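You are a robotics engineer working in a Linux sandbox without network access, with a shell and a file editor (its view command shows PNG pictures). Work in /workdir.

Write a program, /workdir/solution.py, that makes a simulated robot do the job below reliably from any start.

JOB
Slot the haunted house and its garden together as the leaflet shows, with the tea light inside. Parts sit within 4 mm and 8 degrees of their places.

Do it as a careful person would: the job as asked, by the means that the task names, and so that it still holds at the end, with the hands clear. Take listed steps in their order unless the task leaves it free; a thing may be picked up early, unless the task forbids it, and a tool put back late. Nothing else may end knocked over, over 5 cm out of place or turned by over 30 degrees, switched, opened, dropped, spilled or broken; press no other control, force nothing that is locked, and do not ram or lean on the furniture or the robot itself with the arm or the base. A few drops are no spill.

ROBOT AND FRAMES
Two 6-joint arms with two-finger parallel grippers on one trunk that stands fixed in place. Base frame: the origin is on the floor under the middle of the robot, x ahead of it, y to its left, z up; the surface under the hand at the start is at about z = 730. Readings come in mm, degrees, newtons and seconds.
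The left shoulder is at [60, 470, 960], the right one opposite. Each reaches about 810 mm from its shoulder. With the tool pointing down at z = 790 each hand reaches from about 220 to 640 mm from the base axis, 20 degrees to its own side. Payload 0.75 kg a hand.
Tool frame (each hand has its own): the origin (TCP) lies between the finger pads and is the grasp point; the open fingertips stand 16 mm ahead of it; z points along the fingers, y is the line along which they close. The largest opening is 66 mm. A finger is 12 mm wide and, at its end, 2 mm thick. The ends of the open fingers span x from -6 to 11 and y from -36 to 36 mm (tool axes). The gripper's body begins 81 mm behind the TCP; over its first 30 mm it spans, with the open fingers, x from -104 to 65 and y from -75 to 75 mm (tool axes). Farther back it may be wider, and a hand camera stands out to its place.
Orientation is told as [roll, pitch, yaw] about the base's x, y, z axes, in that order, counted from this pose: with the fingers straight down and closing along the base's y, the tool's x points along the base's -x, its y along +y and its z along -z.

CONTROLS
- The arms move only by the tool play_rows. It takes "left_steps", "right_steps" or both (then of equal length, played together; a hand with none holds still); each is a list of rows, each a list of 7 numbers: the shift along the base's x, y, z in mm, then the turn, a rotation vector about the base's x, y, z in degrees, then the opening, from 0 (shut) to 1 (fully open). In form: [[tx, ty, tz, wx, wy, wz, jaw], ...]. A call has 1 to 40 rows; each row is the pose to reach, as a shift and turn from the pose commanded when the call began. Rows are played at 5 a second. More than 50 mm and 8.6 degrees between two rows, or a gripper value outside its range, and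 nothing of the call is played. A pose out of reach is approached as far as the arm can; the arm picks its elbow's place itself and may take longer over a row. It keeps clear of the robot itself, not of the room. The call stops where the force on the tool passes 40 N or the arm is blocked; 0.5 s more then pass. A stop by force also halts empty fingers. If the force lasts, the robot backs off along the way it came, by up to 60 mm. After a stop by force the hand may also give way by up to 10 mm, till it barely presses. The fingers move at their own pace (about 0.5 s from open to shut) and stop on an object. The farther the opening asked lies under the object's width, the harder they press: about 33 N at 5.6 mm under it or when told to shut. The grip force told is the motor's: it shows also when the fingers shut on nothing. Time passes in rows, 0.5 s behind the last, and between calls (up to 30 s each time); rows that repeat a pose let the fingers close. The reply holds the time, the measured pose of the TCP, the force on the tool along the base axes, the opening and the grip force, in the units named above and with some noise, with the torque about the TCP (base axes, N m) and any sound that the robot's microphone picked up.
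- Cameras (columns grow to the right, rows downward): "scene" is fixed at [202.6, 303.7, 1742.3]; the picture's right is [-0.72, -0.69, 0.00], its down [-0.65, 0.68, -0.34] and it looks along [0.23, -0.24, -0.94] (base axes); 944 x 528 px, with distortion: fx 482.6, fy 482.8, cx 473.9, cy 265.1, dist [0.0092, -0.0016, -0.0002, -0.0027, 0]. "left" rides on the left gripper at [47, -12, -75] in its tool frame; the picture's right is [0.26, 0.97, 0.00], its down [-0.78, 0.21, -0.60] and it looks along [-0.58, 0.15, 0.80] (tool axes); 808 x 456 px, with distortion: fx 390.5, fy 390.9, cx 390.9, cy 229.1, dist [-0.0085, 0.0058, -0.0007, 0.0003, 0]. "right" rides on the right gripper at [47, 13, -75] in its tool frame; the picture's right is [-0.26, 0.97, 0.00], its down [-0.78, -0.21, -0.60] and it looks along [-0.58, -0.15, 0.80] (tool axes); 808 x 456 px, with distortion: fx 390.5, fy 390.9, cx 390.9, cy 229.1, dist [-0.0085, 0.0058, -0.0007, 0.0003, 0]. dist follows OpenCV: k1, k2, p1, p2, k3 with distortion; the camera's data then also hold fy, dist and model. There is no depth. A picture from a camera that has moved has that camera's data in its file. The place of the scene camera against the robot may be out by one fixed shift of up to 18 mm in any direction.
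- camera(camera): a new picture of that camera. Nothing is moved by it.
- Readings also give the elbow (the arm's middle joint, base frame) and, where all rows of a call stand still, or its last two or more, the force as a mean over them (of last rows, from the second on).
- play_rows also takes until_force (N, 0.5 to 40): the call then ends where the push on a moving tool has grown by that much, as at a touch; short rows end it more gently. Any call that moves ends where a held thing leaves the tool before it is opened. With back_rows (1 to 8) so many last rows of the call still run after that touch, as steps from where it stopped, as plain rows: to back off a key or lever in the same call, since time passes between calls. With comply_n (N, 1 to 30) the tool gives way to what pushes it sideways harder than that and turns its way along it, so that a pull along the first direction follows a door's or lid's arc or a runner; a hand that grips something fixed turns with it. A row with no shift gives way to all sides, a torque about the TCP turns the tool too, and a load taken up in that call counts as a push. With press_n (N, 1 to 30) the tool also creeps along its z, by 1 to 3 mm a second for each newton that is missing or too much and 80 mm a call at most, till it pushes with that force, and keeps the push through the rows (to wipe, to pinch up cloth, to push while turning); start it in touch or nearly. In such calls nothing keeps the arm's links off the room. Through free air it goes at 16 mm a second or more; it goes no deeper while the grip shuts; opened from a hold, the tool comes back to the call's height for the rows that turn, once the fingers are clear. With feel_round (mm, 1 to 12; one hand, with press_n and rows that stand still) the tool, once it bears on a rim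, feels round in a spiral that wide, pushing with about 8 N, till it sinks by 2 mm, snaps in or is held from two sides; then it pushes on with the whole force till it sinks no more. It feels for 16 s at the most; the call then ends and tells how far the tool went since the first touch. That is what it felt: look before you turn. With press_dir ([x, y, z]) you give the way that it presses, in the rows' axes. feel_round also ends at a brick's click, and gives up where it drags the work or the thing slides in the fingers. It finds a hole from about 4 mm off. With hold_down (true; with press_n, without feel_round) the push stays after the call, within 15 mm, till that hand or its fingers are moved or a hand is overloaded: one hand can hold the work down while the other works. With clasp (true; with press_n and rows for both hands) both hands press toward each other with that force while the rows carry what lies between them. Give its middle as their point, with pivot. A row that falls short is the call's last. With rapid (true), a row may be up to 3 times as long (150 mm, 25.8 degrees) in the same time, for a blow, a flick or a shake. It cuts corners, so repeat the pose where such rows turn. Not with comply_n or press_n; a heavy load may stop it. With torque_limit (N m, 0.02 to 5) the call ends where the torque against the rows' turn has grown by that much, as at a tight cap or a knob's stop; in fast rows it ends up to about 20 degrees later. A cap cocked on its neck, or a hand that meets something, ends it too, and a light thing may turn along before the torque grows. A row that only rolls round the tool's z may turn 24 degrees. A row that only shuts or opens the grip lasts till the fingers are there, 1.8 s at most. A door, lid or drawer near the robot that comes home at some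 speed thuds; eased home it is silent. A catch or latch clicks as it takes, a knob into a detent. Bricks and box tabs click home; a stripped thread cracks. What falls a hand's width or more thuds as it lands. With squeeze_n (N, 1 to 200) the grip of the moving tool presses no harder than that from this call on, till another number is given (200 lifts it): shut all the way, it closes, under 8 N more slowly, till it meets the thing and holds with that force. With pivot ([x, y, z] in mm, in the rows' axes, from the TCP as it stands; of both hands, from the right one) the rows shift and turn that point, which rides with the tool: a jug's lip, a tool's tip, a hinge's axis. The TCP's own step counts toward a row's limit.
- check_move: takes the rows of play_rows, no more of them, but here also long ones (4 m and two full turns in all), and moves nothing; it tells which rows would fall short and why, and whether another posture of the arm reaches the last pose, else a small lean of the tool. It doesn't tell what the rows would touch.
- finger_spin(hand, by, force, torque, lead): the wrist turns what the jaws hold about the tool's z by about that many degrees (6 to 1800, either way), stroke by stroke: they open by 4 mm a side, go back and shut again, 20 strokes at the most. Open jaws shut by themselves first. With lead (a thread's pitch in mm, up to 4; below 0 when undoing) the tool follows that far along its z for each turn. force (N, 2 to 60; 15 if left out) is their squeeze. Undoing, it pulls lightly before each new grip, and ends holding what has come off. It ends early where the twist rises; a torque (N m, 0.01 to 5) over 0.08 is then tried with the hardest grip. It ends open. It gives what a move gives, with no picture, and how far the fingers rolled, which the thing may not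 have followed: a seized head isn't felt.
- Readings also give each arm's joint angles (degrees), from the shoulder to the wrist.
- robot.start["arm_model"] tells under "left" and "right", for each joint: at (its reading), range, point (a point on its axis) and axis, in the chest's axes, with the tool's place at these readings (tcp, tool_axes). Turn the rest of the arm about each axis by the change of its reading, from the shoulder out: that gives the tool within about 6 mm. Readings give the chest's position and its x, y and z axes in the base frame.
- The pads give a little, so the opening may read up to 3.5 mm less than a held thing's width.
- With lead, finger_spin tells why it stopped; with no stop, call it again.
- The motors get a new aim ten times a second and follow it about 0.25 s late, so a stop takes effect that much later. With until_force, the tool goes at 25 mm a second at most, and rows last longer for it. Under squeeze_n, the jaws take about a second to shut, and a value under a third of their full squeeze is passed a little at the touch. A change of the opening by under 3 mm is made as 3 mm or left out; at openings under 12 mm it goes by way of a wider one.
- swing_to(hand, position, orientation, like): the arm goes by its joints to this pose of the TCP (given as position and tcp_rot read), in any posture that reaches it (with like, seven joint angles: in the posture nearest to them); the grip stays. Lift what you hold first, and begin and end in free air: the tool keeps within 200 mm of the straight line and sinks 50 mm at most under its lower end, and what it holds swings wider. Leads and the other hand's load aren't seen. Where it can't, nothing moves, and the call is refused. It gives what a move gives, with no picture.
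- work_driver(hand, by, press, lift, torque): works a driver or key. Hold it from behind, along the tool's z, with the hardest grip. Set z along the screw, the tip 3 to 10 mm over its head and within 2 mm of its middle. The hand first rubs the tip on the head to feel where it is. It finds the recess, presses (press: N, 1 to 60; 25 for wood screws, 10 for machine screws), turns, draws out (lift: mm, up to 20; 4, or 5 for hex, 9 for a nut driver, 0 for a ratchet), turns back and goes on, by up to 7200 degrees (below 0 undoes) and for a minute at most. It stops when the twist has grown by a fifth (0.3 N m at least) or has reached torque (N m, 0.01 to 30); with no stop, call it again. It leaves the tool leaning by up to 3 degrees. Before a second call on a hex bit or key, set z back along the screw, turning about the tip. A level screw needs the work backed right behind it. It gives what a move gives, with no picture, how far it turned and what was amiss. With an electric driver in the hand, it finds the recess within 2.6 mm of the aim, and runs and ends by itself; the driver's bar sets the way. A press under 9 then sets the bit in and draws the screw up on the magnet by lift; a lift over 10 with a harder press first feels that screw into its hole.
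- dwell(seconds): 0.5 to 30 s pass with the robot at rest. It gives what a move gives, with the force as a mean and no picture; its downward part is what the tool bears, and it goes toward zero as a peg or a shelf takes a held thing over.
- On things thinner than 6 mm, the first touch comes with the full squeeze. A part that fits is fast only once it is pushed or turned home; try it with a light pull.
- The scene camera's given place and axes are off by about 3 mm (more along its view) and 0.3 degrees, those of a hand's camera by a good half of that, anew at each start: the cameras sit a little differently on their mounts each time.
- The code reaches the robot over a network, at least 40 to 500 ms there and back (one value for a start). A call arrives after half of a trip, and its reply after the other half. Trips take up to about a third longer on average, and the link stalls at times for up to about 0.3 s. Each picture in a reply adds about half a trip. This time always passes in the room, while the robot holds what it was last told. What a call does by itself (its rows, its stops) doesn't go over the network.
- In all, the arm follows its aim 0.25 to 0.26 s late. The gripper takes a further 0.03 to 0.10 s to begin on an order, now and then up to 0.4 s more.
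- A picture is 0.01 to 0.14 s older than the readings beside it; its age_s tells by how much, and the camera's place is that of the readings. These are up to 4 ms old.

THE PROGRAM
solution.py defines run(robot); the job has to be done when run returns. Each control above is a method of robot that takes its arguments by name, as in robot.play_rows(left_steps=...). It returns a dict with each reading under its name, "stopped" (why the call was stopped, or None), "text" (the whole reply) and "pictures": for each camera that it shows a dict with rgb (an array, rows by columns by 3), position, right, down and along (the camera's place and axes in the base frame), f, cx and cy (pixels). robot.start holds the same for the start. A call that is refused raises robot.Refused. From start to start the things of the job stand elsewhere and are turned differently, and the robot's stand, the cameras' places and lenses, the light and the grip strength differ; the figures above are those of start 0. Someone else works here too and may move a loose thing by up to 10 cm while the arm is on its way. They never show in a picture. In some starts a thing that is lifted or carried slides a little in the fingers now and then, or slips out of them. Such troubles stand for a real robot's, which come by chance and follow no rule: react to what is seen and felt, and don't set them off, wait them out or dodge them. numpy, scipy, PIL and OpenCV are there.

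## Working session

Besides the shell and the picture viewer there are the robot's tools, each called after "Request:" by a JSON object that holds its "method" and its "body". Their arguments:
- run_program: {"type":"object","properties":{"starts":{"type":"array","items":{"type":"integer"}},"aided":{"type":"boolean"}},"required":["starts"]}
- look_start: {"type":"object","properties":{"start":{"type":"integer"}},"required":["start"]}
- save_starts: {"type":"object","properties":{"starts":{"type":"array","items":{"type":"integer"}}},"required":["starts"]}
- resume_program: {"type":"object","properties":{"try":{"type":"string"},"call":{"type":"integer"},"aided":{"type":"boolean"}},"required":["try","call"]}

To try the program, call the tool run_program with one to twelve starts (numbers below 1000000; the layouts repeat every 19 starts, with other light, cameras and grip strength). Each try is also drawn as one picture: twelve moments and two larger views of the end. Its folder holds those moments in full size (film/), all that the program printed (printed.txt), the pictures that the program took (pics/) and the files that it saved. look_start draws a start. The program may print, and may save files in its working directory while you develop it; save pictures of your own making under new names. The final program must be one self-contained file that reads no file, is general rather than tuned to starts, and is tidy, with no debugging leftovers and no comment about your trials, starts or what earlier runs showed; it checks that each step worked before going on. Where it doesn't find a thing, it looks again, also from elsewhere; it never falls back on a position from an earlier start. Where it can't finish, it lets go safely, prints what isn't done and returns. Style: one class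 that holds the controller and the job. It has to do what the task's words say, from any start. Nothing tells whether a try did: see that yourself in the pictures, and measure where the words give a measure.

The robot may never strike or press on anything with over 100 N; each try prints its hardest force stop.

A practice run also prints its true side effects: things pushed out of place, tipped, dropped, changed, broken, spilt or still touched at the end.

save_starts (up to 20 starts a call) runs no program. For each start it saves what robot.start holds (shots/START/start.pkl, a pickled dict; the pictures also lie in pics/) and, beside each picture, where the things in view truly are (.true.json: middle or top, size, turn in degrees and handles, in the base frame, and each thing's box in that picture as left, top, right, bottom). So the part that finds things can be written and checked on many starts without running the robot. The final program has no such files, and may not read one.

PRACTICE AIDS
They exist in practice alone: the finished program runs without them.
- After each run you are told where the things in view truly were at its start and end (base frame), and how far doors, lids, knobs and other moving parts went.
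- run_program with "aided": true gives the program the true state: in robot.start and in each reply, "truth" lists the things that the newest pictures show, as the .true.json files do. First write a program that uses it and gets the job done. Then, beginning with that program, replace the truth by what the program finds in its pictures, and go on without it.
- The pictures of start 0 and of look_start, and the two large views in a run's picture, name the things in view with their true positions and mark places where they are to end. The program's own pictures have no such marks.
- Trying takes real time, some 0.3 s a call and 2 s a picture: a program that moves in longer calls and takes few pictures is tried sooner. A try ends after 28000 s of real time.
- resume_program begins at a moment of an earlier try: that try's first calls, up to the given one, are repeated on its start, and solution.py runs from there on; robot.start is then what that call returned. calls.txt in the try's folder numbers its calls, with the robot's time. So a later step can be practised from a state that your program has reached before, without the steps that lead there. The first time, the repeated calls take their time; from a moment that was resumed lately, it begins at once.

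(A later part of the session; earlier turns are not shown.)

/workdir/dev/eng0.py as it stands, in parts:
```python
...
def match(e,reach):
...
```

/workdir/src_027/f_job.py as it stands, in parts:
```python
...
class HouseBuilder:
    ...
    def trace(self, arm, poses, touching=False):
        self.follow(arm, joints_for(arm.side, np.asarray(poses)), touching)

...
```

```bash
cd /workdir; cat src/d_vision.py; cat src/g_job.py
```

```text
# -------------------------------------------------------------------- vision

TILE = 90.0
TONE_AXES = np.array([[0.7, 6.5, 0], [0.7, -6.5, -4.5], [0.7, 0, 4.5]], np.float32)


def tone(rgb):
    """Colour in units in which light and shade count for little."""
    return np.log(np.asarray(rgb, np.float32) + 22) @ TONE_AXES


def likeness(a, b):
    gap = a - b
    return np.fmax(0, np.square(4 / (4 + np.einsum("...k,...k", gap, gap))))


def lit(colours, rise):
    """The tones of faces whose normals point upward by that share."""
    return tone(colours * np.interp(rise, (-1, 0, 1), (0.42, 0.6, 1.0))[..., None])


def make_view(picture, pose, gain, robot_bodies):
    """A picture with its camera's frame, and with the blocks of the robot in that frame."""
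    lens = np.array([[picture["f"], 0, picture["cx"]], [0, picture["fy"], picture["cy"]], Z])
    plain = cv2.undistort(np.asarray(picture["rgb"]), lens, np.array(picture["dist"], float))
    rgb = cv2.GaussianBlur(plain.astype(np.float32), (0, 0), 0.6) / np.float32(gain)
    return frame("view", None, pose, lens=lens, rgb=rgb, tones=tone(rgb),
                 size=np.array(rgb.shape[1::-1]), screens=screens_for(pose, robot_bodies))


def screens_for(pose, robot_bodies):
    screens = [planes @ inverse(world(body)) @ pose
               for body in robot_bodies for planes in body.shape.blocks]
    return [planes for planes in screens if planes[:, 3].max() > 2]


def pixels(view, points):
    seen = carry(inverse(world(view)), points)
    depth = np.maximum(seen[..., 2:], 1e-3)
    return seen[..., :2] / depth * np.diag(view.lens)[:2] + view.lens[:2, 2]


def in_frame(view, spots, border=4):
    inside = (spots > border) & (spots < view.size - border)
    return inside[..., 0] & inside[..., 1]


def behind_block(eye, points, planes, margin):
    """Whether the lines from the eye to the points pass through a convex block."""
    start = planes[:, :3] @ eye + planes[:, 3] - margin
    end = planes[:, :3] @ points.T + (planes[:, 3:] - margin)
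    front = start > 0
    hidden = (end[front] <= 0).all(0)
    with np.errstate(all="ignore"):
        share = start[:, None] / (start[:, None] - end[:, hidden])
    leave = np.where(end[~front][:, hidden] > 0, share[~front], 1).min(0, initial=1)
    hidden[hidden] = share[front].max(0, initial=0) < leave
    return hidden


def behind_sheet(eye, points, sheet, margin):
    hidden = np.zeros(len(points), bool)
    for face in (-CARD / 2, CARD / 2):
        with np.errstate(all="ignore"):
            share = (face - eye[1]) / (points[:, 1] - eye[1])
            hit = eye + share[:, None] * (points - eye)
        short = (share > 0) & ((1 - share) * length(points - eye) > 0.6)
        hidden |= short & (on_sheet(sheet, hit[:, 0], hit[:, 2]) > -margin)
    return hidden


def hidden_by_things(eye, points, things, own=None):
    hidden, rays = np.zeros(len(points), bool), unit(points - eye)
    for thing in things:
        pose, model = world(thing), thing.shape
        to_middle = carry(pose, model.middle) - eye
        near = (rays @ to_middle) ** 2 > to_middle @ to_middle - (model.radius + 2) ** 2
        near &= ~hidden
        if near.any():
            back, margin = inverse(pose), -0.3 if thing is own else 0.7
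            ends = carry(back, eye), carry(back, points[near])
            for planes in model.blocks:
                hidden[near] |= behind_block(*ends, planes, margin)
            if model.sheet is not None:
                hidden[near] |= behind_sheet(*ends, model.sheet, margin)
    return hidden


def hidden_by_robot(view, points):
    seen, hidden = carry(inverse(world(view)), points), np.zeros(len(points), bool)
    for planes in view.screens:
        hidden |= behind_block(0 * Z, seen, planes, 0.5)
    return hidden


def expected_edges(view, thing, things, stride=1):
    """The edge points of a thing that a view should show, with the tones on both sides."""
    model, pose, camera, focal = thing.shape, world(thing), world(view), view.lens[0, 0]
    own, ahead, normals, breadths, colours = (values[::stride] for values in (
        model.points, model.along, model.normals, model.breadths, model.colours))
    points, to_eye = carry(pose, own), carry(inverse(pose), camera[:3, 3]) - own
    distance = length(to_eye)
    facing = np.einsum("nsk,nk->ns", normals, to_eye) / distance[:, None]
    wide = (facing > 0.06) & (facing * breadths * focal / distance[:, None] > 2.2)
    tones = np.where(wide[..., None], lit(colours, normals @ pose[2, :3]), np.nan)
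    spots = pixels(view, points)
    along = pixels(view, carry(pose, own + ahead)) - spots
    stretch = length(along)
    keep = np.flatnonzero(
        ~np.isnan(tones).all((1, 2)) & (likeness(tones[:, 0], tones[:, 1]) < 0.7)
        & (stretch * distance / focal > 0.25) & in_frame(view, spots))
    keep = keep[~hidden_by_robot(view, points[keep])]
    keep = keep[~hidden_by_things(camera[:3, 3], points[keep], things, thing)]
    return Record(view=view, thing=thing, points=own[keep], spots=spots[keep],
                  across=along[keep, ::-1] * (-1, 1) / stretch[keep, None],
                  tones=tones[keep].astype(np.float32), weight=np.minimum(1, stretch[keep]))


def sample(image, spots):
    spots = spots.astype(np.float32)
    return cv2.remap(image, spots[..., 0], spots[..., 1], cv2.INTER_LINEAR,
                     borderMode=cv2.BORDER_REPLICATE)


def contrast(tones, before, after):
    """How much better the tones on the two sides of an edge fit than they would if swapped."""
    left, right = tones[..., 0, :], tones[..., 1, :]
    known = np.maximum(1, (~np.isnan(tones[..., 0])).sum(-1))
    return (likeness(before, left) - likeness(after, left)
            + likeness(after, right) - likeness(before, right)) / known


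def match_edges(edges, reach):
    """Seeks each edge point across its edge, up to so many pixels off."""
    offsets = np.arange(-reach - 1.5, reach + 1.6, 0.5)
    rgb = sample(edges.view.rgb, edges.spots[:, None] + edges.across[:, None] * offsets[:, None])
    tones, offsets = tone(rgb), offsets[3:-3]
    slope = length(rgb[:, 4:-2] - rgb[:, 2:-4])
    peak = np.zeros(slope.shape, bool)
    peak[:, 1:-1] = (slope[:, 1:-1] >= slope[:, :-2]) & (slope[:, 1:-1] > slope[:, 2:])
    sides, own = (tones[:, :-6], tones[:, 6:]), np.nanmean(edges.tones, axis=1, keepdims=True)
    faint = (slope > 6) & (np.minimum(*(likeness(own, side) for side in sides)) > 0.6)
    score = peak * (slope > 3) * np.maximum(contrast(edges.tones[:, None], *sides),
                                            faint * (0.12 + slope / 600))
    best = np.clip((score * (1 - 0.3 * (offsets / reach) ** 2)).argmax(1), 1, len(offsets) - 2)
    rows = np.arange(len(best))
    before, top, after = (slope[rows, best + k] for k in (-1, 0, 1))
    fine = np.clip(0.25 * (before - after) / (before - 2 * top + after - 1e-6), -0.5, 0.5)
    edges.found = edges.spots + edges.across * (offsets[best] + fine)[:, None]
    edges.matched = score[rows, best] > 0.12


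def evenly(count, most):
    return np.linspace(0, count - 1, min(most, count)).astype(int)


def edge_scores(view, spots, across, tones, gap):
    """How well edges fit at each of several sets of spots."""
    before, after = (sample(view.tones, spots + side * gap * across) for side in (-1, 1))
    shown = in_frame(view, spots) & ~np.isnan(before[..., 0] + after[..., 0])
    return (contrast(tones, before, after) * shown).mean(-1)


def best_offset(view, edge_sets, reach):
    """The shift in the picture at which the expected edges fit best."""
    spots, across, tones = (np.concatenate([getattr(edges, key) for edges in edge_sets])
                            for key in ("spots", "across", "tones"))
    best, pitch, some = np.zeros(2), max(1.0, reach / 12), evenly(len(spots), 200)
    for span, step in ((reach, pitch), (pitch, 1.0))[:1 + (pitch > 1)]:
        offsets = best + grid(*[np.arange(-span, span + 0.1, step)] * 2)
        scores = edge_scores(view, spots[some] + offsets[:, None], across[some], tones[some],
                             1 + step / 2)
        best = offsets[scores.argmax()]
    return best


def edge_equations(edges, nodes):
    """How far each edge point misses, and how steps of the free frames would move it."""
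    view, camera = edges.view, world(edges.view)
    points = carry(world(edges.thing), edges.points)
    seen = carry(inverse(camera), points)
    edges.miss = ((edges.found - pixels(view, points)) * edges.across).sum(1)
    across = edges.across * np.diag(view.lens)[:2]
    pull = np.c_[across, -(across * seen[:, :2]).sum(1) / seen[:, 2]] / seen[:, 2:]
    slopes = np.zeros((len(points), len(nodes), 6))
    for k, node in enumerate(nodes):
        sign = rides_on(edges.thing, node) - rides_on(view, node)
        if sign:
            pose = world(node)
            local = pull @ camera[:3, :3].T @ pose[:3, :3]
            lever = np.radians(np.cross(carry(inverse(pose), points), local))
            slopes[:, k] = sign * np.c_[local, lever]
    return slopes.reshape(len(points), -1)


def fit(views, targets, things, free, search=0, reaches=(6, 4, 2.5, 2)):
    """Moves the free frames until the targets' edges lie on those in the views.

    free lists (frame, how far it may be out along and about its own axes).
    """
    nodes, starts = [node for node, _ in free], [node.local for node, _ in free]
    prior = np.concatenate([doubt for _, doubt in free]).astype(float) ** -2
    for stage, reach in enumerate(reaches):
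        edge_sets = []
        for view in views:
            shown = [expected_edges(view, thing, things) for thing in targets]
            shown = [edges for edges in shown if len(edges.spots)]
            for _, group in itertools.groupby(shown, lambda edges: id(root_of(edges.thing))):
                group = list(group)
                wide = search and not stage and sum(len(edges.spots) for edges in group) > 25
                offset = best_offset(view, group, search) if wide else 0
                for edges in group:
                    edges.spots = edges.spots + offset
                    match_edges(edges, reach)
            edge_sets += shown
        for repeat in range(4):
            scale = search if search and not stage and not repeat else max(0.5, reach / 4)
            gone = [step_of(inverse(start) @ node.local) for start, node in zip(starts, nodes)]
            information, pull = np.diag(prior), -prior * np.concatenate(gone)
            for edges in edge_sets:
                slopes = edge_equations(edges, nodes)
                weight = edges.matched * edges.weight / (1 + (edges.miss / scale) ** 2)
                information += slopes.T @ (slopes * weight[:, None])
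                pull += slopes.T @ (weight * edges.miss)
            for node, step in zip(nodes, np.linalg.solve(information, pull).reshape(-1, 6)):
                node.local = node.local @ moved(step)
    return Record(edges=edge_sets, information=information)


def agreement(result, thing, view=None):
    """How many of the expected edge points of a thing, or of all, a fit found, and their share."""
    hits = [edges.matched & (np.abs(edges.miss) < 1.1) for edges in result.edges
            if (thing is None or edges.thing is thing) and (view is None or edges.view is view)]
    count = sum(int(hit.sum()) for hit in hits)
    return count, count / max(1, sum(map(len, hits)))


def rating_of(result, thing):
    """From 0 to 1: how surely a fit of one thing has found it, and pinned it both ways."""
    count, share = agreement(result, thing)
    flat = world(thing)[:2, :3]
    pinned = np.linalg.eigvalsh(flat @ result.information[:3, :3] @ flat.T).min()
    return share * min(1, count / max(45, thing.shape.radius), pinned / 10)


def foreseen_doubt(view, targets, things, free):
    """How unsure the first free frame would be after a fit to a view, in mm."""
    information = np.diag(np.concatenate([doubt for _, doubt in free]).astype(float) ** -2)
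    for thing in targets:
        edges = expected_edges(view, thing, things)
        if len(edges.spots):
            edges.found = edges.spots
            slopes = edge_equations(edges, [node for node, _ in free])
            information += slopes.T @ (slopes * edges.weight[:, None])
    return np.sqrt(np.diag(inverse(information))[:6] @ (1, 1, 1, 0.4, 0.4, 0.4))


def without_robot(view):
    """The same view, blank where the robot is in the way."""
    spots = grid(*[np.arange(4, size, 8) for size in view.size[::-1]], [1])[:, (1, 0, 2)]
    hidden = hidden_by_robot(view, carry(world(view), 250 * unit(spots @ inverse(view.lens).T)))
    hidden = hidden.reshape(view.size[1] // 8, -1).astype(np.uint8)
    hidden = cv2.resize(hidden, view.size, interpolation=cv2.INTER_NEAREST)[..., None]
    tones = np.where(hidden, np.float32(np.nan), view.tones)
    return frame("view", None, world(view), lens=view.lens, size=view.size, tones=tones, screens=[])


def key_colour(colour, height, radius, share):
    """A colour that fills a share of the disc round a point on a thing's z axis."""
    return Record(colour=np.array(colour), point=height * Z, radius=radius, share=share)


def shows_key(view, poses, key):
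    keyed = np.max([likeness(view.tones[::2, ::2], lit(key.colour, rise)) for rise in (0, 1)], 0)
    sums, points = cv2.integral(np.uint8(keyed > 0.55)), carry(poses, [key.point])[:, 0]
    spots = pixels(view, points)
    half = key.radius * view.lens[0, 0] / length(points - world(view)[:3, 3])[:, None]
    (left, top), (right, bottom) = (
        (np.clip(spots + side * half, 0, view.size) / 2).astype(int).T for side in (-1, 1))
    count = sums[bottom, right] - sums[top, right] - sums[bottom, left] + sums[top, left]
    return count > key.share * half[:, 0] ** 2


def sightings(view, thing, things, tiles, attitudes, key):
    """The likeliest pose of a thing on each tile and in each attitude, with its score."""
    view, model, found = without_robot(view), thing.shape, []
    pitch, stride = max(3.0, model.radius / 25), 1 + len(model.points) // 250
    shifts = grid(*[np.arange(-TILE / 2, TILE / 2 + 1, pitch)] * 2, [0])
    places = np.asarray(tiles)[:, None] + shifts
    middles = places + carry(attitudes[0], model.middle)
    vacancies = in_frame(view, pixels(view, middles), -model.radius / 2)
    if key:
        vacancies[vacancies] = shows_key(view, shift(places[vacancies]) @ attitudes[0], key)
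    for other in things:
        least = 0 if other.name in BOARDS else 3
        vacancies[vacancies] = distance_to(
            other.shape, carry(inverse(world(other)), middles[vacancies])) > least
    for own, vacant in zip(places, vacancies):
        centre = own[vacant].mean(0) if vacant.any() else None
        for attitude in attitudes if vacant.any() else ():
            thing.local = shift(centre) @ attitude
            edges = expected_edges(view, thing, things + [thing], stride)
            if len(edges.spots) * stride > 20:
                gap = 0.5 + 0.7 * pitch * view.lens[0, 0] / length(centre - view.local[:3, 3])
                kept = own[vacant]
                for count, most in ((14, 50), (70, 1))[len(kept) < 70:]:
                    some = evenly(len(edges.spots), count)
                    spots = pixels(view, carry(attitude, edges.points[some]) + kept[:, None])
                    scores = edge_scores(view, spots, edges.across[some], edges.tones[some], gap)
                    kept = kept[np.argsort(-scores)[:most]]
                found.append((scores.max() * np.sqrt(edges.weight.sum()), shift(kept[0]) @ attitude))
    return sorted(found, key=lambda sighting: -sighting[0])


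    # ---- choosing grasps

    def holds(self, part, pose, style, task=None):
        """For each arm: what the grasps of a style cost for lifting a part from a pose, or for
        setting it there in a task, and how the part is best turned for each. Infinite where the
        arm can't."""
        gives = give_of(part, pose, bool(task))
        twists = (part.kind.turns[:, None] @ gives).reshape(-1, 4, 4)
        rise, opening = (task.depth + HOVER, style.snug) if task else (LIFT, style.opening)
        ground = min(self.mat, carry(pose, part.shape.cloud)[:, 2].min())
        obstacles = [floor_at(ground)] + self.obstacles(part)[1:]
        costs = np.full((2, len(twists), len(style.grasps)), np.inf)
        for k, twist in enumerate(() if task and task.depth and style.weak else twists):
            hands = shift(7 * style.pinch * Z) @ pose @ twist @ style.grasps
            for arm, own in zip(self.arms, costs):
                own[k] = awkwardness(arm.side, hands, rise) + 2 * bool(k % len(gives))
            near = costs[:, k].min(0) < costs[:, :k].min(1, initial=np.inf).max(0)
            costs[:, k, near] += crowding(hands[near], max(rise, LIFT), opening, obstacles)
            costs[:, k, ~near] = np.inf
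        return {arm.side: Record(costs=own.min(0), twists=twists[own.argmin(0)])
                for arm, own in zip(self.arms, costs)}

    def as_held(self, arm):
        """An arm's style, with the one grasp that it has."""
        grasps = inverse(self.in_hand(arm))[None]
        return Record(**{**vars(arm.style), "grasps": grasps, "costs": np.zeros(1)})

    def starts(self, part):
        """For each arm and style: the costs of the grasps with which a part's way may begin."""
        holder = self.holder_of(part)
        if holder:
            return [Record(arm=holder, style=self.as_held(holder), costs=np.zeros(1),
                           twists=np.eye(4)[None])]
        return [Record(arm=arm, style=style, costs=hold.costs + style.costs, twists=hold.twists)
                for style in part.kind.styles if lies_flat(part) or not style.pinch
                for arm, hold in zip(self.arms, self.holds(part, world(part), style).values())]

    def meeting_place(self, giver, part, held_by, taken_by):
        """The giver's posture for passing a part over in free air; None where there is none."""
        taker, tries = giver.other, 5000
        poses = shift(self.random.uniform((280, -110, 950), (460, 110, 1090), (tries, 3)))
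        poses[:, :3, :3] = Rotation.random(tries, self.random).as_matrix()
        postures = [joints_for(arm.side, poses @ grasp @ back)
                    for back in (np.eye(4), BACKED_OFF)
                    for arm, grasp in ((giver, held_by), (taker, taken_by))]
        costs = sum(strain(joints) + np.abs(joints[:, 3:]).sum(1) / 300 for joints in postures)
        for k in np.argsort(costs)[:min(12, np.isfinite(costs).sum())]:
            giving, taking = self.bodies(giver, postures[0][k]), self.bodies(taker, postures[1][k])
            gaps = [gaps_between(body.shape, body.local[None], self.obstacles(part) + others)[0]
                    for body, others in zip(giving + taking, (taking[1:], taking, [], []))]
            if min(gaps) > 30:
                return postures[0][k]
        return None

    def plan_handover(self, part, start, onward):
        """The cheapest pair of grasps that both hands can have on a part at once."""
        usual, turns, best = part.kind.styles[0], part.kind.turns, Record(cost=np.inf)
        usable = varied(usual.grasps, onward, 250)
        takes = (turns[:, None] @ usual.grasps[usable]).reshape(-1, 4, 4)
        for k in varied(start.style.grasps, start.costs, 600):
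            grasp = start.style.grasps[k]
            totals = start.costs[k] + np.tile(onward[usable], len(turns)) + DETOUR
            totals += np.maximum(0, 130 - angle_between(takes[:, :3, 2], grasp[:3, 2])) / 30
            hopeful = np.flatnonzero((totals < best.cost - 0.3)
                                     & (length(takes[:, :3, 3] - grasp[:3, 3]) > 22))
            holder = [frame("gripper", None, grasp, shape=gripper(start.style.opening))]
            gaps = gaps_between(gripper(usual.opening), takes[hopeful], holder, 14)
            totals = np.where(gaps > 4, totals[hopeful] + (14 - gaps) ** 2 / 25, np.inf)
            if totals.min(initial=np.inf) < best.cost - 0.3:
                take = takes[hopeful[totals.argmin()]]
                posture = self.meeting_place(start.arm, part, grasp, take)
                if posture is not None:
                    best = Record(cost=totals.min(), start=start, index=k, way="handover",
                                  take=take, posture=posture)
        return best

    def free_spots(self, part):
        """Poses in which a solid part could stand: on the lawn, or on the mat between things."""
        foot, base = -part.shape.cloud[:, 2].min(), world(self.base)
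        others = [thing for thing in self.obstacles(part)[1:] if thing is not self.base]
        lawn = grid(np.arange(-100, 101, 25), np.arange(-60, 61, 30), [foot])
        lawn = shift(carry(base, lawn[length(lawn[:, :2] - (-116, 50)) > 55]))
        homes = np.array([thing.home[:2, 3] for thing in self.things if thing.name != "leaflet"])
        pairs, shares = self.random.choice(homes, (2, 400)), self.random.uniform(0.2, 0.8, (400, 1))
        mat = shift(np.c_[shares * pairs[0] + (1 - shares) * pairs[1], np.full(400, self.mat + foot)])
        for spots, near in ((lawn, others), (mat, others + [self.base])):
            spots = spots @ turn(Z, self.random.uniform(0, 360, len(spots)))
            spots = spots[gaps_between(part.shape, spots, near) > 14]
            yield from sorted(spots, key=lambda spot: length(spot[:2, 3] - (300, 0)))[:20]

    def stopovers(self, part, task):
        """Tasks that put a part down on its way; a card can only wait in a fence's empty slot."""
        if not is_card(part):
            return [step(part.name, "base", inverse(world(self.base)) @ spot, 0)
                    for spot in self.free_spots(part)]
        return [other for other in LEAFLET
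                if other.name == "fence" and other is not task and other.number not in self.set_parts
                and part.kind.peg and part.kind.peg.toe[0] < 26]

    def plan_stopover(self, part, start, onward, task):
        """The cheapest spot at which to put a part down, to take it anew."""
        best = Record(cost=np.inf)
        for stop in self.stopovers(part, task):
            spot = self.goal_of(stop)
            there = self.holds(part, spot, start.style, stop)[start.arm.side].costs
            there = there + start.costs + (2 if is_card(part) else 1.5) * DETOUR
            if there.min() < best.cost:
                cost = there.min() + min((hold.costs + onward[side]).min() for side, hold
                                         in self.holds(part, spot, part.kind.styles[0]).items())
                if cost < best.cost:
                    best = Record(cost=cost, start=start, index=there.argmin(), way="stopover",
                                  task=stop)
        return best

    def plan(self, part, task):
        """The cheapest way on for a part: straight to its place, by a handover or by a stopover."""
        usual, goal, options = part.kind.styles[0], self.goal_of(task), []
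        settings = self.holds(part, goal, usual, task)
        onward = {side: usual.costs + hold.costs for side, hold in settings.items()}
        starts = sorted(self.starts(part), key=lambda start: start.costs.min())
        for start in starts:
            own = settings if start.style is usual else self.holds(part, goal, start.style, task)
            costs = start.costs + own[start.arm.side].costs
            options.append(Record(cost=costs.min(), start=start, index=costs.argmin(),
                                  way="straight", task=task))
        for start in starts:
            arm, least = start.arm, start.costs.min() + DETOUR
            passed = np.minimum(onward[arm.other.side],
                                usual.costs + onward[arm.side].min() + DETOUR)
            if least + passed.min() < min(option.cost for option in options):
                options.append(self.plan_handover(part, start, passed))
            if least + DETOUR < min(option.cost for option in options):
                options.append(self.plan_stopover(part, start, onward, task))
        return min(options, key=lambda option: option.cost)

    def named(self, name):
        return next(thing for thing in self.things if thing.name == name)

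    def goal_of(self, task):
        return world(self.named(task.on)) @ task.place

    def ideal_of(self, task):
        """A task's goal if all beneath it stood just as the leaflet shows."""
        beneath = [other for other in LEAFLET if other.name == task.on]
        return (self.ideal_of(beneath[0]) if beneath else world(self.base)) @ task.place

    # ---- choosing where the boards should lie

    def loose_parts(self):
        return [thing for thing in self.things
                if thing.parent is None and thing.name not in BOARDS]

    def board_moves(self, board, turns):
        """The poses near a board's first one that it can slide to, each with its cost."""
        spots = [0 * Z] + [reach * turn(Z, yaw)[:3, 0] for reach in (NUDGE / 2, NUDGE)
                           for yaw in range(0, 360, 30)]
        poses = shift(np.array(spots))[:, None] @ board.home @ turn(Z, np.array(turns, float))
        others = [thing for thing in self.things if thing.name in BOARDS and thing is not board]
        least = min(3, gaps_between(board.shape, board.local[None], others)[0] - 1)
        for pose in poses.reshape(-1, 4, 4):
            way, size = between(board.local, pose, (0.3, 0.6, 1)), step_of(inverse(board.local) @ pose)
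            if gaps_between(board.shape, way, others).min() > least:
                pushes = gaps_between(board.shape, way, self.loose_parts()).min() < 2
                yield pose, DETOUR * (1 + pushes) + length(size[:3]) / 20 + abs(size[5]) / 8

    def demands_on_base(self):
        """For each step of the leaflet: the hand's poses over the base that it could be done
        with, their costs, and what fetching the part would add for each arm."""
        built = [frame("base", shape=self.base.shape)]
        for task in LEAFLET:
            part = self.new_thing(task.name)
            part.local = next(thing.local for thing in built if thing.name == task.on) @ task.place
            gives, usual = give_of(part, part.local, True), part.kind.styles[0]
            hands = part.local @ part.kind.turns[:, None, None] @ gives[:, None] @ usual.grasps
            costs = usual.costs + 2 * (np.arange(len(gives)) > 0)[:, None] + 0 * hands[..., 0, 0]
            hands, costs = hands[hands[..., 2, 2] < -0.3], costs[hands[..., 2, 2] < -0.3]
            costs += crowding(hands, task.depth + HOVER, usual.snug, built + [floor_at(-SLAB)])
            some = varied(hands, costs, 300)
            fetch = np.minimum(DETOUR, reach_costs(self.named(task.name)))
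            yield hands[some], costs[some], task.depth + HOVER, fetch - fetch.min()
            built.append(part)

    def best_base_pose(self):
        """Where the base lets the arms reach all its slots best; None if that is where it lies."""
        demands = list(self.demands_on_base())

        def cost(move):
            pose, effort = move
            return effort + sum(
                min((costs + awkwardness(side, pose @ hands, rise)).min(initial=40) + extra
                    for side, extra in zip(MIRROR, fetch)) for hands, costs, rise, fetch in demands)

        pose, effort = min([(self.base.local, 0), *self.board_moves(self.base, range(-24, 25, 12))], key=cost)
        return pose if effort else None

    def best_rack_pose(self, rack, part, task, cost):
        """A pose for a rack that makes a part in it or behind it easier to fetch, or None."""
        def promise(move):
            rack.local, effort = move
            if part.parent is not rack:
                return effort - length(world(part)[:3, 3] - rack.local[:3, 3]) / 4
            return effort + 2 * min(reach_costs(part))

        pose, best = rack.local, None
        for rack.local, effort in sorted(list(self.board_moves(rack, (-15, 0, 15))), key=promise)[:3]:
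            total = self.plan(part, task).cost + effort / 2
            if total < cost:
                best, cost = rack.local, total
        rack.local = pose
        return best
```

```bash
cd /workdir; cat dev/hook.py dev/drive.py dev/sum.sh dev/tr.sh dev/ed.py dev/build.py; cat dev/nests.py
```

```text
"""Development wrapper: logs, overlays, snapshots."""
import os
os.environ.setdefault('OMP_NUM_THREADS','1');os.environ.setdefault('OPENBLAS_NUM_THREADS','1')
import sys,time,pickle,functools,traceback,cv2,numpy as np
cv2.setNumThreads(1)
import job as J
from dbg import draw
LOG=None;T0=time.time();STATE=dict(calls=0,clock=0,pic=0,n=0,depth=0)
def log(*a):
    global LOG
    LOG=LOG or open('trace.txt','w')
    print('%6.0f c%d'%(STATE['clock'],STATE['calls']),' '*STATE['depth'],*a,file=LOG,flush=True)
J.log=log
class Tap:
    def __init__(s,r): s.r=r;s.start=r.start;s.Refused=r.Refused
    def __getattr__(s,n):
        f=getattr(s.r,n)
        def g(**k):
            STATE['calls']+=1
            try:o=f(**k)
            except s.r.Refused as e: log('REFUSED',n,e);raise
            STATE['clock']=o.get('clock',STATE['clock']);STATE['last']=o if n!='camera' else STATE.get('last')
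            odd={k:v for k,v in o.items() if v and not k.startswith(('left_','right_','chest','text','truth','stops so far','clock','pictures','left joints','right joints'))}
            if odd: log('ODD',n,str(odd)[:160])
            if n=='camera' and STATE.get('sought'):
                tr=[(t['name'],t['centre'],t.get('yaw'),t.get('tilt')) for t in o.get('truth',[]) if any(w in t['name'] for w in STATE['sought'].split()[:1])]
                if tr!=STATE.get('tr') and tr: log('TRUTH',tr);STATE['tr']=tr
            return o
        return g
def wrap(name,after=None,enter=False):
    f=getattr(J.HouseBuilder,name,None)
    if f is None: return
    @functools.wraps(f)
    def g(s,*a,**k):
        if enter: log('>',name,*[getattr(x,'side',None) or getattr(x,'name','') for x in a if isinstance(x,J.Record)]);STATE['depth']+=1
        try: r=f(s,*a,**k)
        except RuntimeError as e:
            if enter and not getattr(e,'told',0): log('!',name,e);e.told=1
            raise
        except Exception as e:
            if not getattr(e,'told',0): log('!BUG',traceback.format_exc());e.told=1
            raise
        finally:
            if enter: STATE['depth']-=1
        if after: after(s,r,*a,**k)
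        return r
    setattr(J.HouseBuilder,name,g)
def after_look(s,v,arm):
    STATE['pic']+=1;v.n=STATE['pic'];v.call=STATE['calls']
    if KEEP or STATE.get('sought'): pickle.dump((dict(vars(v),rgb=v.rgb.astype(np.float16),tones=None),[(t.name,J.world(t)) for t in s.things]),open('view%03d.pkl'%v.n,'wb'))
_fit=J.fit
def fit(*a,**k):
    r=_fit(*a,**k);STATE['fit']=r;r.moved=[(n.name,n.local) for n,_ in a[3]]
    if STATE.get('measuring'): r.images=[draw(v,r.edges,1) for v in a[0]]
    return r
J.fit=fit
_measure=J.HouseBuilder.measure
def measure(s,views,needed,around=(),*a,**k):
    targets=list({id(t):t for x in (*needed,*around) for t in(x,J.root_of(x)) if hasattr(t,'shape')}.values())
    before=[J.world(t) for t in targets];STATE['measuring']=True
    try: r=_measure(s,views,needed,around,*a,**k)
    finally: STATE['measuring']=False
    f=STATE['fit'];STATE['n']+=1;os.makedirs('ov',exist_ok=True);cv2.imwrite('ov/%03d.jpg'%STATE['n'],np.hstack(f.images))
    log('M%d'%STATE['n'],'ok' if r else 'BAD',[v.n for v in views],'%d/%.2f'%J.agreement(f,None),*['| %s %s %s'%(t.name,' '.join('%d/%.2f'%J.agreement(f,t,v) for v in views),J.step_of(J.inverse(b)@J.world(t)).round(1)) for t,b in zip(targets,before)])
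    return r
J.HouseBuilder.measure=measure
wrap('look',after_look)
wrap('recognise',lambda s,r,t,views,*a,**k: r>.25 and log('R',t.name,[v.n for v in views],'%.2f'%r,J.step_of(J.world(t)).round(1)))
def after_follow(s,r,arm,path,*a,**k):
    o=STATE['last'];log('f',arm.side[0],len(path),'miss',(J.world(arm.hand)[:3,3]-J.tool_pose(arm.side,path[-1])[:3,3]).round(1),(arm.joints-path[-1]).round(2),'q',arm.joints.round().astype(int),'F',o[arm.side+'_force'],'w',arm.width)
wrap('follow',after_follow)
wrap('carry_through',lambda s,r,arm,goal,poses: log('at',J.step_of(J.inverse(goal)@J.world(arm.held)).round(1),'aim',J.step_of(poses[-1]).round(1)))
for n in 'feel_in stand_down true_up nest work_down get_ready place_base find_base calibrate survey read_rack park aim_at advance lift seat hand_over set_part let_go seek keep_track find_in_hand check_work inspect grip drag recover put_down'.split(): wrap(n,enter=True)
def after_plan(s,r,part,task):
    g=r.start.style.grasps[r.index];st=r.start.style
    log('PLAN',part.name,r.start.arm.side,r.way,'%.1f'%r.cost,'pinch %d'%st.width if st.pinch else '','tcp %s dir %s'%(g[:3,3].round(),g[:3,2].round(2)))
wrap('plan',after_plan)
wrap('offset_from',lambda s,r,*a,**k: log('OFF',a[0].name,r.round(2)))
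wrap('watch',lambda s,r,arm,*a,**k: log('grip',arm.side,J.step_of(J.inverse(J.PADS)@arm.grip.local).round(2)))
KEEP=False
def snapshot(b,tag):
    d={k:v for k,v in vars(b).items() if k not in('robot','kinds','get_ready')};os.makedirs('snap',exist_ok=True)
    kept=[(t,t.kind,t.shape) for t in b.things]
    for t,_,_ in kept: t.kind=t.shape=None
    pickle.dump((d,{k:STATE[k] for k in('calls','pic','n')}),open('snap/%s_c%d.pkl'%(tag,STATE['calls']),'wb'))
    for t,t.kind,t.shape in kept: pass
def restore(robot,path):
    d,st=pickle.load(open(path,'rb'));b=J.HouseBuilder.__new__(J.HouseBuilder);vars(b).update(d);b.robot=Tap(robot);STATE.update(st)
    b.kinds=J.kinds();STATE['clock']=getattr(robot,'start',None) and robot.start.get('clock',0) or 0
    for t in b.things:
        t.kind=b.kinds[t.name];t.shape=t.kind.shape;t.home=getattr(t,'home',J.world(t))
    return b
def listing(b):
    for t in b.things: log('T',t.name,J.step_of(J.world(t)).round(1))

class Enough(BaseException): pass
MAXFAIL=4
def before(name,act):
    f=getattr(J.HouseBuilder,name)
    def g(s,*a,**k): act(s,*a,**k);return f(s,*a,**k)
    setattr(J.HouseBuilder,name,g)
def b_set(s,task): STATE['fails']=0;snapshot(s,'t%02d'%task.number);log('TASK',task.number,task.name,'cpu %.0f'%time.process_time())
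def b_rec(s,task):
    STATE['fails']=STATE.get('fails',0)+1;snapshot(s,'r%02d'%task.number)
    if STATE['fails']>=MAXFAIL: raise Enough('too many mishaps')
before('set_part',b_set);before('recover',b_rec);before('survey',lambda s:snapshot(s,'cal'));before('assemble',listing);before('check_work',lambda s:snapshot(s,'chk'))
def after_fp(s,r,arm,goal):
    if r is None:
        obs=s.obstacles(arm.held)+s.bodies(arm.other);ends=np.array([arm.joints,goal])
        log('NOPATH',arm.side,arm.joints.round(),goal.round(),[(o.name,g.round(1)) for o in obs for g in [s.clearance(arm,ends,[o],25)] if g.min()<20])
        STATE['np']=STATE.get('np',0)+1;s.np_goal=(arm.side,goal);snapshot(s,'np%d'%STATE['np'])
wrap('find_path',after_fp)
before('travel',lambda s,arm,*goals:[log('UNREACH',arm.side,g.round(),J.joint_room(g).round()) for g in goals if not J.joint_room(g)>-4])

DROP=0;RNG=np.random.default_rng()
_follow=J.HouseBuilder.follow
def follow(s,arm,path,touching=False):
    part=arm.held
    if DROP and part and not touching and len(path)>9 and not getattr(part,'tossed',0) and arm.other.held is not part:
        part.tossed=1
        if RNG.random()<DROP:
            k=RNG.integers(3,len(path)-3);_follow(s,arm,path[:k]);log('DROP',part.name,k,len(path),J.step_of(J.world(part)).round())
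            arm.opening=min(66,round(arm.width)+8);_follow(s,arm,path[k:k+2]);arm.opening=0;s.send(arm,[arm.command]);raise RuntimeError('staged drop')
    return _follow(s,arm,path,touching)
J.HouseBuilder.follow=follow
_seek=J.HouseBuilder.seek
def seek(s,thing,reach):
    STATE['sought']=thing.name;STATE['tr']=None;snapshot(s,'seek')
    try: r=_seek(s,thing,reach if not DROP else 150)
    finally: STATE['sought']=None
    log('SEEK',thing.name,r,J.step_of(J.world(thing)).round(1),'normal',J.world(thing)[2,:3].round(2));return r
J.HouseBuilder.seek=seek
_set=J.HouseBuilder.set_part
NEEDS={3:(1,2),4:(1,2),5:(1,2),6:(5,),8:(7,),10:(9,)}
def set_part(s,task):
    if not DROP: return _set(s,task)
    if any(n not in s.set_parts for n in NEEDS.get(task.number,())): return log('SKIP',task.name)
    try: _set(s,task)
    except (Enough,RuntimeError) as e:
        log('GAVEUP',task.name,e);print('GAVEUP',task.name)
        for a in s.arms:
            if a.held:
                try: s.put_down(a)
                except Exception as e: raise Enough('put_down %s'%e)
    if task.number==16 and len(s.set_parts)<17: raise Enough('end')
J.HouseBuilder.set_part=set_part
import hook,job as J,time,json,traceback
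def run(robot):
    C=json.load(open('/workdir/dev/conf.json'));hook.KEEP=C.get('keep',False);hook.MAXFAIL=C.get('maxfail',4);hook.DROP=C.get('drop',0)
    if C.get('exp'):
        import importlib;importlib.import_module(C['exp'][0]).install(*C['exp'][1:])
    try:
        if C.get('resume'):
            b=hook.restore(robot,'/workdir/runs/'+C['resume'])
            for a in b.arms: a.angles=[0]*7
            if 'left_position' in robot.start: b.note(robot.start)
            b.get_ready=lambda:True
        else: b=J.HouseBuilder(hook.Tap(robot))
        b.run()
    except hook.Enough as e: print('FAIL',e)
    hook.snapshot(b,'end')
    print(len(b.set_parts),'set',hook.STATE['clock'],'cpu',round(time.process_time()))
#!/bin/bash
# sum.sh NNN : mishaps per run
for d in /workdir/runs/$1_*; do echo "== $(basename $d) $(tail -1 $d/trace.txt | cut -c1-7) $(grep -c '> nest' $d/trace.txt)n $(grep -c ' BAD ' $d/trace.txt)bad $(grep -c '> hand_over' $d/trace.txt)h"; sed 's/  */ /g' $d/trace.txt | grep -a ' ! \|!BUG\|ODD\|SEEK\|GAVEUP\|NOPATH\|UNREACH\|REFUSED' | cut -c1-${W:-130} | head -${N:-8}; done
#!/bin/bash
# tr.sh RUN from-pattern [to-pattern] : condensed trace
sed 's/  */ /g;s/\[ /[/g;s/ \]/]/g;s/^ [0-9]* //' /workdir/runs/$1/trace.txt | sed -n "/$2/,${3:+/}${3:-\$}${3:+/}p" | grep -v "${HIDE:- f [lr] \|> aim_at\|> inspect\|> let_go\|> grip\|> park\|> work_down\|^ File\| OFF \| grip [lr]}" | cut -c1-${W:-170}
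import re,sys
def sub(f,a,b,n=1):
    p='/workdir/src/'+f;s=open(p).read();assert s.count(a)>=1,(f,a[:70]);assert n==0 or s.count(a)==n,(f,s.count(a),a[:70]);open(p,'w').write(s.replace(a,b))
def fn(f,name,new):
    """replace def `name` (top-level or method) by new text"""
    p='/workdir/src/'+f;s=open(p).read();m=re.search(r'^( *)def '+name+r'\(',s,re.M);assert m,(f,name)
    ind=len(m.group(1));e=re.search(r'\n\n+(?= {0,%d}\S)'%ind,s[m.end():]);end=m.end()+e.start() if e else len(s.rstrip())
    new=new.strip('\n')
    rest=s[end:] if new else s[end:].lstrip('\n')
    open(p,'w').write(s[:m.start()]+new+rest)
import glob,sys
def source(): return ''.join(open(f).read() for f in sorted(glob.glob('/workdir/src/[a-z]_*.py')))
if __name__=='__main__':
    open(sys.argv[1] if len(sys.argv)>1 else '/workdir/dev/job.py','w').write(source().rstrip()+'\n')
import sys,re,glob
for d in sorted(glob.glob('/workdir/runs/%s_*'%sys.argv[1])):
    L=[re.sub(r' +',' ',l).replace('[ ','[').replace(' ]',']').strip() for l in open(d+'/trace.txt',errors='ignore')]
    task='';out=[];cur=None
    for l in L:
        m=re.search(r'TASK (\d+) (.*) cpu',l)
        if m: task=m.group(1)+' '+m.group(2)
        if '> seat' in l: cur=[task,re.search(r'seat (\w+)',l).group(1),[]];out.append(cur)
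        if cur is None: continue
        if '> nest' in l or '> feel_in' in l: cur[2].append('N')
        if 'since the first touch' in l or 'it sank' in l or ('ODD play_rows' in l and 'stopped' in l): cur[2].append('F+' if 'it sank' in l else 'F!' if "'stopped'" in l else 'F-')
        if '> work_down' in l: cur[2].append('W')
        m=re.search(r' at \[(.*?)\]',l)
        if m:
            v=[float(x) for x in m.group(1).split()]
            cur[2].append('(%.0f,%.0f,%.1f)'%tuple(v[:3]) if cur[2] and cur[2][-1]=='N' else '%.1f'%v[2])
    print('==',d[-11:])
    for t,a,s in out:
        if s.count('N')>1 or s.count('W')>1 or len(sys.argv)>2: print('  ',t,a[0],' '.join(s))
```

```bash
cd /workdir; cat > /tmp/shares.py <<'E'
import re,glob,sys,numpy as np
rows=[]
for d in sorted(glob.glob('/workdir/runs/02[47]_*')):
    L=[re.sub(r' +',' ',l).replace('[ ','[').replace(' ]',']').strip() for l in open(d+'/trace.txt',errors='ignore')]
    first=False
    for i,l in enumerate(L):
        if '> seat' in l: first=True
        m=re.search(r' M(\d+) (ok|BAD) \[(\d+), (\d+)\] \S+ (.*)',l)
        if m and i+1<len(L) and (' grip ' in L[i+1] or m.group(2)=='BAD'):
            parts=m.group(5).split('|')[1:]
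            P={}
            for p in parts:
                q=re.match(r' (.*?) (\d+)/([\d.]+) (\d+)/([\d.]+) \[(.*)\]',p)
                P[q.group(1)]=(int(q.group(2)),float(q.group(3)),int(q.group(4)),float(q.group(5)),np.array([float(x) for x in q.group(6).split()]))
            if 'base' in P and len(P)>1:
                rows.append((d[-11:],m.group(1),m.group(2),first,list(P)[0],P))
                first=False
print(len(rows))
sh=np.array([r[5]['base'][1] for r in rows if r[5]['base'][0]>20]);print('own',np.percentile(sh,[0,1,2,5,10,50]))
sh=np.array([r[5]['base'][3] for r in rows if r[5]['base'][2]>20]);print('oth',np.percentile(sh,[0,1,2,5,10,50]))
mv=np.array([np.linalg.norm(r[5]['base'][4][:3]) for r in rows if r[3]]);print('first shift',np.percentile(mv,[50,90,95,99,100]))
for r in rows:
    b=r[5]['base']
    if (b[1]<0.6 and b[0]>15) or b[3]<0.6 or r[2]=='BAD': print(r[:5],b[:4],b[4],r[5][r[4]][:4])
E
python3 /tmp/shares.py | cut -c1-200 | head -70
```

```text
1243
own [0.1    0.222  0.5236 0.67   0.8    0.94  ]
oth [0.11 0.58 0.7  0.78 0.83 0.94]
first shift [ 1.17473401  2.47787254  3.32164079  7.64676534 13.37946187]
('024_start57', '117', 'BAD', True, 'brown tree') (9, 0.45, 97, 0.38) [ 0.  0. -0.  0.  0.  0.] (19, 0.21, 32, 0.13)
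('024_start57', '118', 'BAD', False, 'brown tree') (8, 0.53, 29, 0.11) [ 0.  0. -0.  0.  0.  0.] (19, 0.21, 14, 0.06)
('024_start57', '119', 'BAD', False, 'brown tree') (10, 0.45, 24, 0.16) [ 0.  0. -0.  0.  0.  0.] (18, 0.15, 21, 0.1)
('024_start57', '136', 'ok', True, 'brown tree') (9, 0.03, 39, 0.25) [ 2.6  1.8 -2.3 -0.7 -0.6 -0.4] (46, 0.81, 197, 0.79)
('024_start57', '137', 'BAD', False, 'brown tree') (23, 0.62, 52, 0.34) [0. 0. 0. 0. 0. 0.] (14, 0.56, 185, 0.79)
('024_start57', '138', 'BAD', False, 'brown tree') (23, 0.64, 57, 0.37) [0. 0. 0. 0. 0. 0.] (11, 0.58, 166, 0.77)
('024_start57', '139', 'BAD', False, 'brown tree') (22, 0.61, 68, 0.41) [0. 0. 0. 0. 0. 0.] (13, 0.57, 161, 0.74)
('024_start57', '142', 'BAD', True, 'brown tree') (36, 0.13, 38, 0.9) [ 0.  0.  0. -0.  0.  0.] (42, 0.62, 149, 0.84)
('024_start57', '143', 'ok', False, 'brown tree') (8, 0.03, 33, 0.37) [ 0.2  9.1 -2.7  0.8  0.8  1.2] (26, 0.29, 206, 0.88)
('024_start57', '144', 'ok', False, 'brown tree') (29, 0.57, 58, 0.72) [-0.2  0.2  2.7 -0.2  0.3 -0.6] (27, 0.36, 104, 0.6)
('024_start57', '145', 'ok', False, 'brown tree') (31, 0.44, 57, 0.69) [ 0.3  0.6  0.6 -0.2  0.4 -0.2] (31, 0.38, 135, 0.85)
('024_start57', '146', 'ok', False, 'brown tree') (30, 0.49, 55, 0.66) [ 0.3  0.2  0.6 -0.2  0.3 -0.1] (33, 0.4, 127, 0.75)
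('024_start57', '152', 'BAD', True, 'brown tree') (3, 0.02, 2, 1.0) [-0.  0.  0.  0.  0. -0.] (62, 0.73, 195, 0.83)
('024_start57', '153', 'BAD', False, 'brown tree') (2, 0.01, 37, 0.55) [-0.  0.  0.  0.  0. -0.] (58, 0.72, 205, 0.9)
('024_start57', '154', 'BAD', False, 'brown tree') (0, 0.0, 36, 0.45) [-0.  0.  0.  0.  0. -0.] (62, 0.76, 217, 0.92)
('024_start60', '69', 'ok', True, 'bat') (0, 0.0, 38, 0.56) [-0.9 -2.5  0.  -0.1 -0.2  0.7] (38, 0.72, 61, 0.81)
('024_start60', '70', 'ok', False, 'bat') (0, 0.0, 37, 0.59) [ 0.9  0.   0.2 -0.  -0.4  0. ] (37, 0.8, 60, 0.9)
('024_start60', '71', 'ok', False, 'bat') (0, 0.0, 36, 0.58) [ 0.2 -0.   0.2 -0.1 -0.2 -0. ] (37, 0.8, 58, 0.87)
('024_start60', '72', 'ok', False, 'bat') (0, 0.0, 38, 0.58) [ 0.4 -1.6  0.   0.1  0.2 -0.2] (28, 0.85, 50, 0.94)
('024_start62', '173', 'BAD', False, 'window wall') (395, 0.87, 442, 0.9) [ 0.  0.  0. -0. -0. -0.] (0, 0.0, 10, 0.83)
('024_start62', '192', 'BAD', False, 'window wall') (490, 0.93, 535, 0.88) [ 0. -0.  0.  0.  0.  0.] (0, 0.0, 0, 0.0)
('024_start64', '123', 'ok', True, 'ghost') (43, 0.4, 304, 0.95) [-5.3  3.3  2.7 -0.6  0.7 -1.6] (11, 0.41, 68, 0.97)
('024_start64', '141', 'BAD', False, 'window wall') (618, 0.96, 320, 0.79) [ 0.  0.  0. -0. -0. -0.] (14, 0.78, 46, 0.34)
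('024_start64', '143', 'BAD', False, 'door wall') (626, 0.96, 320, 0.79) [ 0. -0.  0. -0.  0.  0.] (0, 0.0, 0, 0.0)
('024_start64', '145', 'BAD', False, 'side wall') (618, 0.96, 318, 0.78) [-0. -0. -0. -0. -0. -0.] (21, 0.95, 7, 0.17)
('024_start64', '147', 'BAD', False, 'side wall') (613, 0.96, 321, 0.79) [-0.  0.  0. -0. -0. -0.] (0, 0.0, 3, 0.08)
('024_start64', '149', 'BAD', False, 'roof') (622, 0.96, 320, 0.79) [-0.  0.  0.  0. -0. -0.] (77, 0.33, 96, 0.36)
('024_start64', '152', 'BAD', False, 'bat') (622, 0.96, 320, 0.79) [-0.  0.  0.  0. -0. -0.] (2, 0.02, 3, 0.03)
('024_start64', '162', 'BAD', False, 'ghost') (619, 0.96, 322, 0.8) [ 0. -0.  0.  0. -0.  0.] (7, 0.64, 1, 1.0)
('024_start64', '225', 'BAD', True, 'bat') (133, 0.96, 7, 1.0) [ 0.  0.  0. -0.  0. -0.] (43, 0.8, 58, 0.84)
('024_start64', '226', 'BAD', False, 'bat') (135, 0.96, 0, 0.0) [ 0.  0.  0. -0.  0. -0.] (43, 0.81, 61, 0.72)
('024_start64', '227', 'BAD', False, 'bat') (138, 0.95, 21, 0.84) [ 0.  0.  0. -0.  0. -0.] (45, 0.83, 55, 0.8)
('024_start65', '49', 'ok', False, 'side wall') (160, 0.59, 336, 0.85) [-0.2  0.2 -0.1 -0.2  0.1  0. ] (25, 1.0, 136, 0.82)
('024_start66', '66', 'ok', True, 'bat') (195, 0.99, 0, 0.0) [-0.5 -0.4 -0.4  0.1  0.1  0. ] (34, 0.81, 82, 0.92)
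('024_start66', '67', 'ok', False, 'bat') (177, 1.0, 0, 0.0) [-0.1  0.5  0.4  0.1 -0.1  0. ] (34, 0.94, 60, 0.94)
('024_start66', '68', 'ok', False, 'bat') (168, 1.0, 0, 0.0) [ 0.1 -0.2  0.2  0.   0.1 -0.1] (33, 0.94, 58, 0.95)
('024_start66', '97', 'ok', False, 'brown tree') (25, 0.69, 0, 0.0) [-1.1 -0.7  0.6 -0.  -0.2 -0.2] (30, 0.75, 43, 0.73)
('024_start66', '168', 'ok', False, 'bat') (97, 0.58, 97, 0.79) [0.  0.5 0.7 0.1 0.  0.1] (36, 0.92, 45, 0.88)
('024_start66', '169', 'ok', False, 'bat') (97, 0.58, 108, 0.84) [ 0.1 -0.   0.2  0.2 -0.  -0. ] (34, 0.87, 41, 0.8)
('024_start66', '170', 'ok', False, 'bat') (100, 0.59, 98, 0.73) [-0.1  0.2 -0.1 -0.1 -0.   0.1] (41, 0.91, 44, 0.77)
('024_start66', '208', 'BAD', True, 'window wall') (546, 0.91, 529, 0.92) [ 0. -0.  0. -0. -0. -0.] (9, 0.31, 0, 0.0)
('024_start67', '162', 'BAD', False, 'window wall') (593, 0.91, 543, 0.92) [-0.  0.  0. -0. -0.  0.] (9, 0.56, 4, 0.21)
('024_start68', '78', 'ok', True, 'bat') (224, 0.99, 0, 0.0) [ 0.   0.7  0.   0.  -0.2 -0. ] (37, 0.8, 86, 0.9)
('024_start68', '79', 'ok', False, 'bat') (200, 1.0, 0, 0.0) [ 0.1 -0.4  0.2  0.1  0.   0. ] (30, 0.68, 73, 0.94)
('024_start68', '80', 'ok', False, 'bat') (203, 1.0, 0, 0.0) [-0.2  0.2 -0.4 -0.  -0.1  0. ] (41, 0.89, 61, 0.88)
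('024_start68', '126', 'ok', False, 'pumpkin') (38, 0.48, 474, 0.84) [ 0.1  0.   0.2  0.2 -0.1 -0. ] (18, 0.9, 47, 0.89)
('024_start68', '148', 'BAD', False, 'window wall') (419, 0.82, 467, 0.93) [0. 0. 0. 0. 0. 0.] (7, 0.39, 0, 0.0)
('024_start68', '173', 'BAD', False, 'window wall') (479, 0.81, 486, 0.84) [ 0.  0. -0.  0. -0.  0.] (0, 0.0, 0, 0.0)
('024_start68', '229', 'BAD', False, 'window wall') (433, 0.8, 356, 0.95) [-0.  0.  0. -0. -0. -0.] (3, 0.17, 9, 1.0)
('024_start68', '244', 'BAD', False, 'ghost') (436, 0.78, 355, 0.95) [ 0.  0.  0. -0.  0.  0.] (0, 0.0, 0, 0.0)
('024_start69', '59', 'ok', False, 'side wall') (50, 0.56, 167, 0.97) [ 0.4 -0.4  0.2 -0.  -0.   0. ] (45, 0.78, 129, 0.85)
('024_start73', '100', 'BAD', True, 'cap') (146, 0.97, 528, 0.98) [-0.  0.  0. -0.  0.  0.] (37, 0.28, 38, 0.32)
('024_start73', '101', 'BAD', False, 'cap') (145, 0.95, 346, 0.97) [-0.  0.  0. -0.  0.  0.] (40, 0.3, 52, 0.52)
('024_start73', '102', 'BAD', False, 'cap') (145, 0.97, 346, 0.9) [-0.  0.  0. -0.  0.  0.] (39, 0.29, 39, 0.41)
('024_start73', '177', 'BAD', False, 'window wall') (578, 0.92, 551, 0.85) [0. 0. 0. 0. 0. 0.] (0, 0.0, 17, 0.89)
('024_start74', '139', 'ok', False, 'fence') (57, 0.54, 480, 0.86) [ 0.3 -0.1  0.4  0.1 -0.1 -0.1] (5, 0.15, 107, 0.74)
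('024_start74', '143', 'ok', False, 'fence') (46, 0.56, 247, 0.76) [ 0.1  0.  -0.1 -0.1  0.1  0.1] (33, 0.94, 66, 0.71)
('024_start74', '153', 'BAD', False, 'window wall') (518, 0.86, 489, 0.94) [ 0.  0. -0.  0.  0.  0.] (14, 0.74, 0, 0.0)
('024_start74', '161', 'BAD', False, 'tower') (517, 0.87, 491, 0.94) [ 0.  0.  0.  0.  0. -0.] (15, 1.0, 0, 0.0)
('024_start74', '173', 'BAD', False, 'window wall') (507, 0.91, 493, 0.86) [ 0.  0.  0. -0. -0.  0.] (6, 0.29, 0, 0.0)
('024_start74', '185', 'BAD', False, 'gravestone') (507, 0.91, 493, 0.86) [0. 0. 0. 0. 0. 0.] (1, 0.33, 4, 0.57)
('027_start57', '165', 'ok', True, 'bat') (182, 0.95, 0, 0.0) [-1.  10.1 -0.5  0.3  0.3 -0.7] (37, 0.95, 53, 0.72)
('027_start57', '173', 'BAD', False, 'bat') (212, 0.91, 0, 0.0) [0. 0. 0. 0. 0. 0.] (43, 0.9, 62, 0.76)
('027_start57', '181', 'BAD', False, 'bat') (22, 0.11, 0, 0.0) [ 0. -0.  0.  0. -0. -0.] (34, 0.74, 61, 0.71)
('027_start57', '189', 'ok', False, 'bat') (7, 0.03, 0, 0.0) [-0.6 -0.1  0.2 -0.5 -0.2 -0.1] (38, 0.79, 78, 0.9)
('027_start57', '197', 'BAD', False, 'bat') (196, 0.95, 0, 0.0) [-0.  0.  0. -0. -0.  0.] (39, 0.72, 77, 0.82)
```

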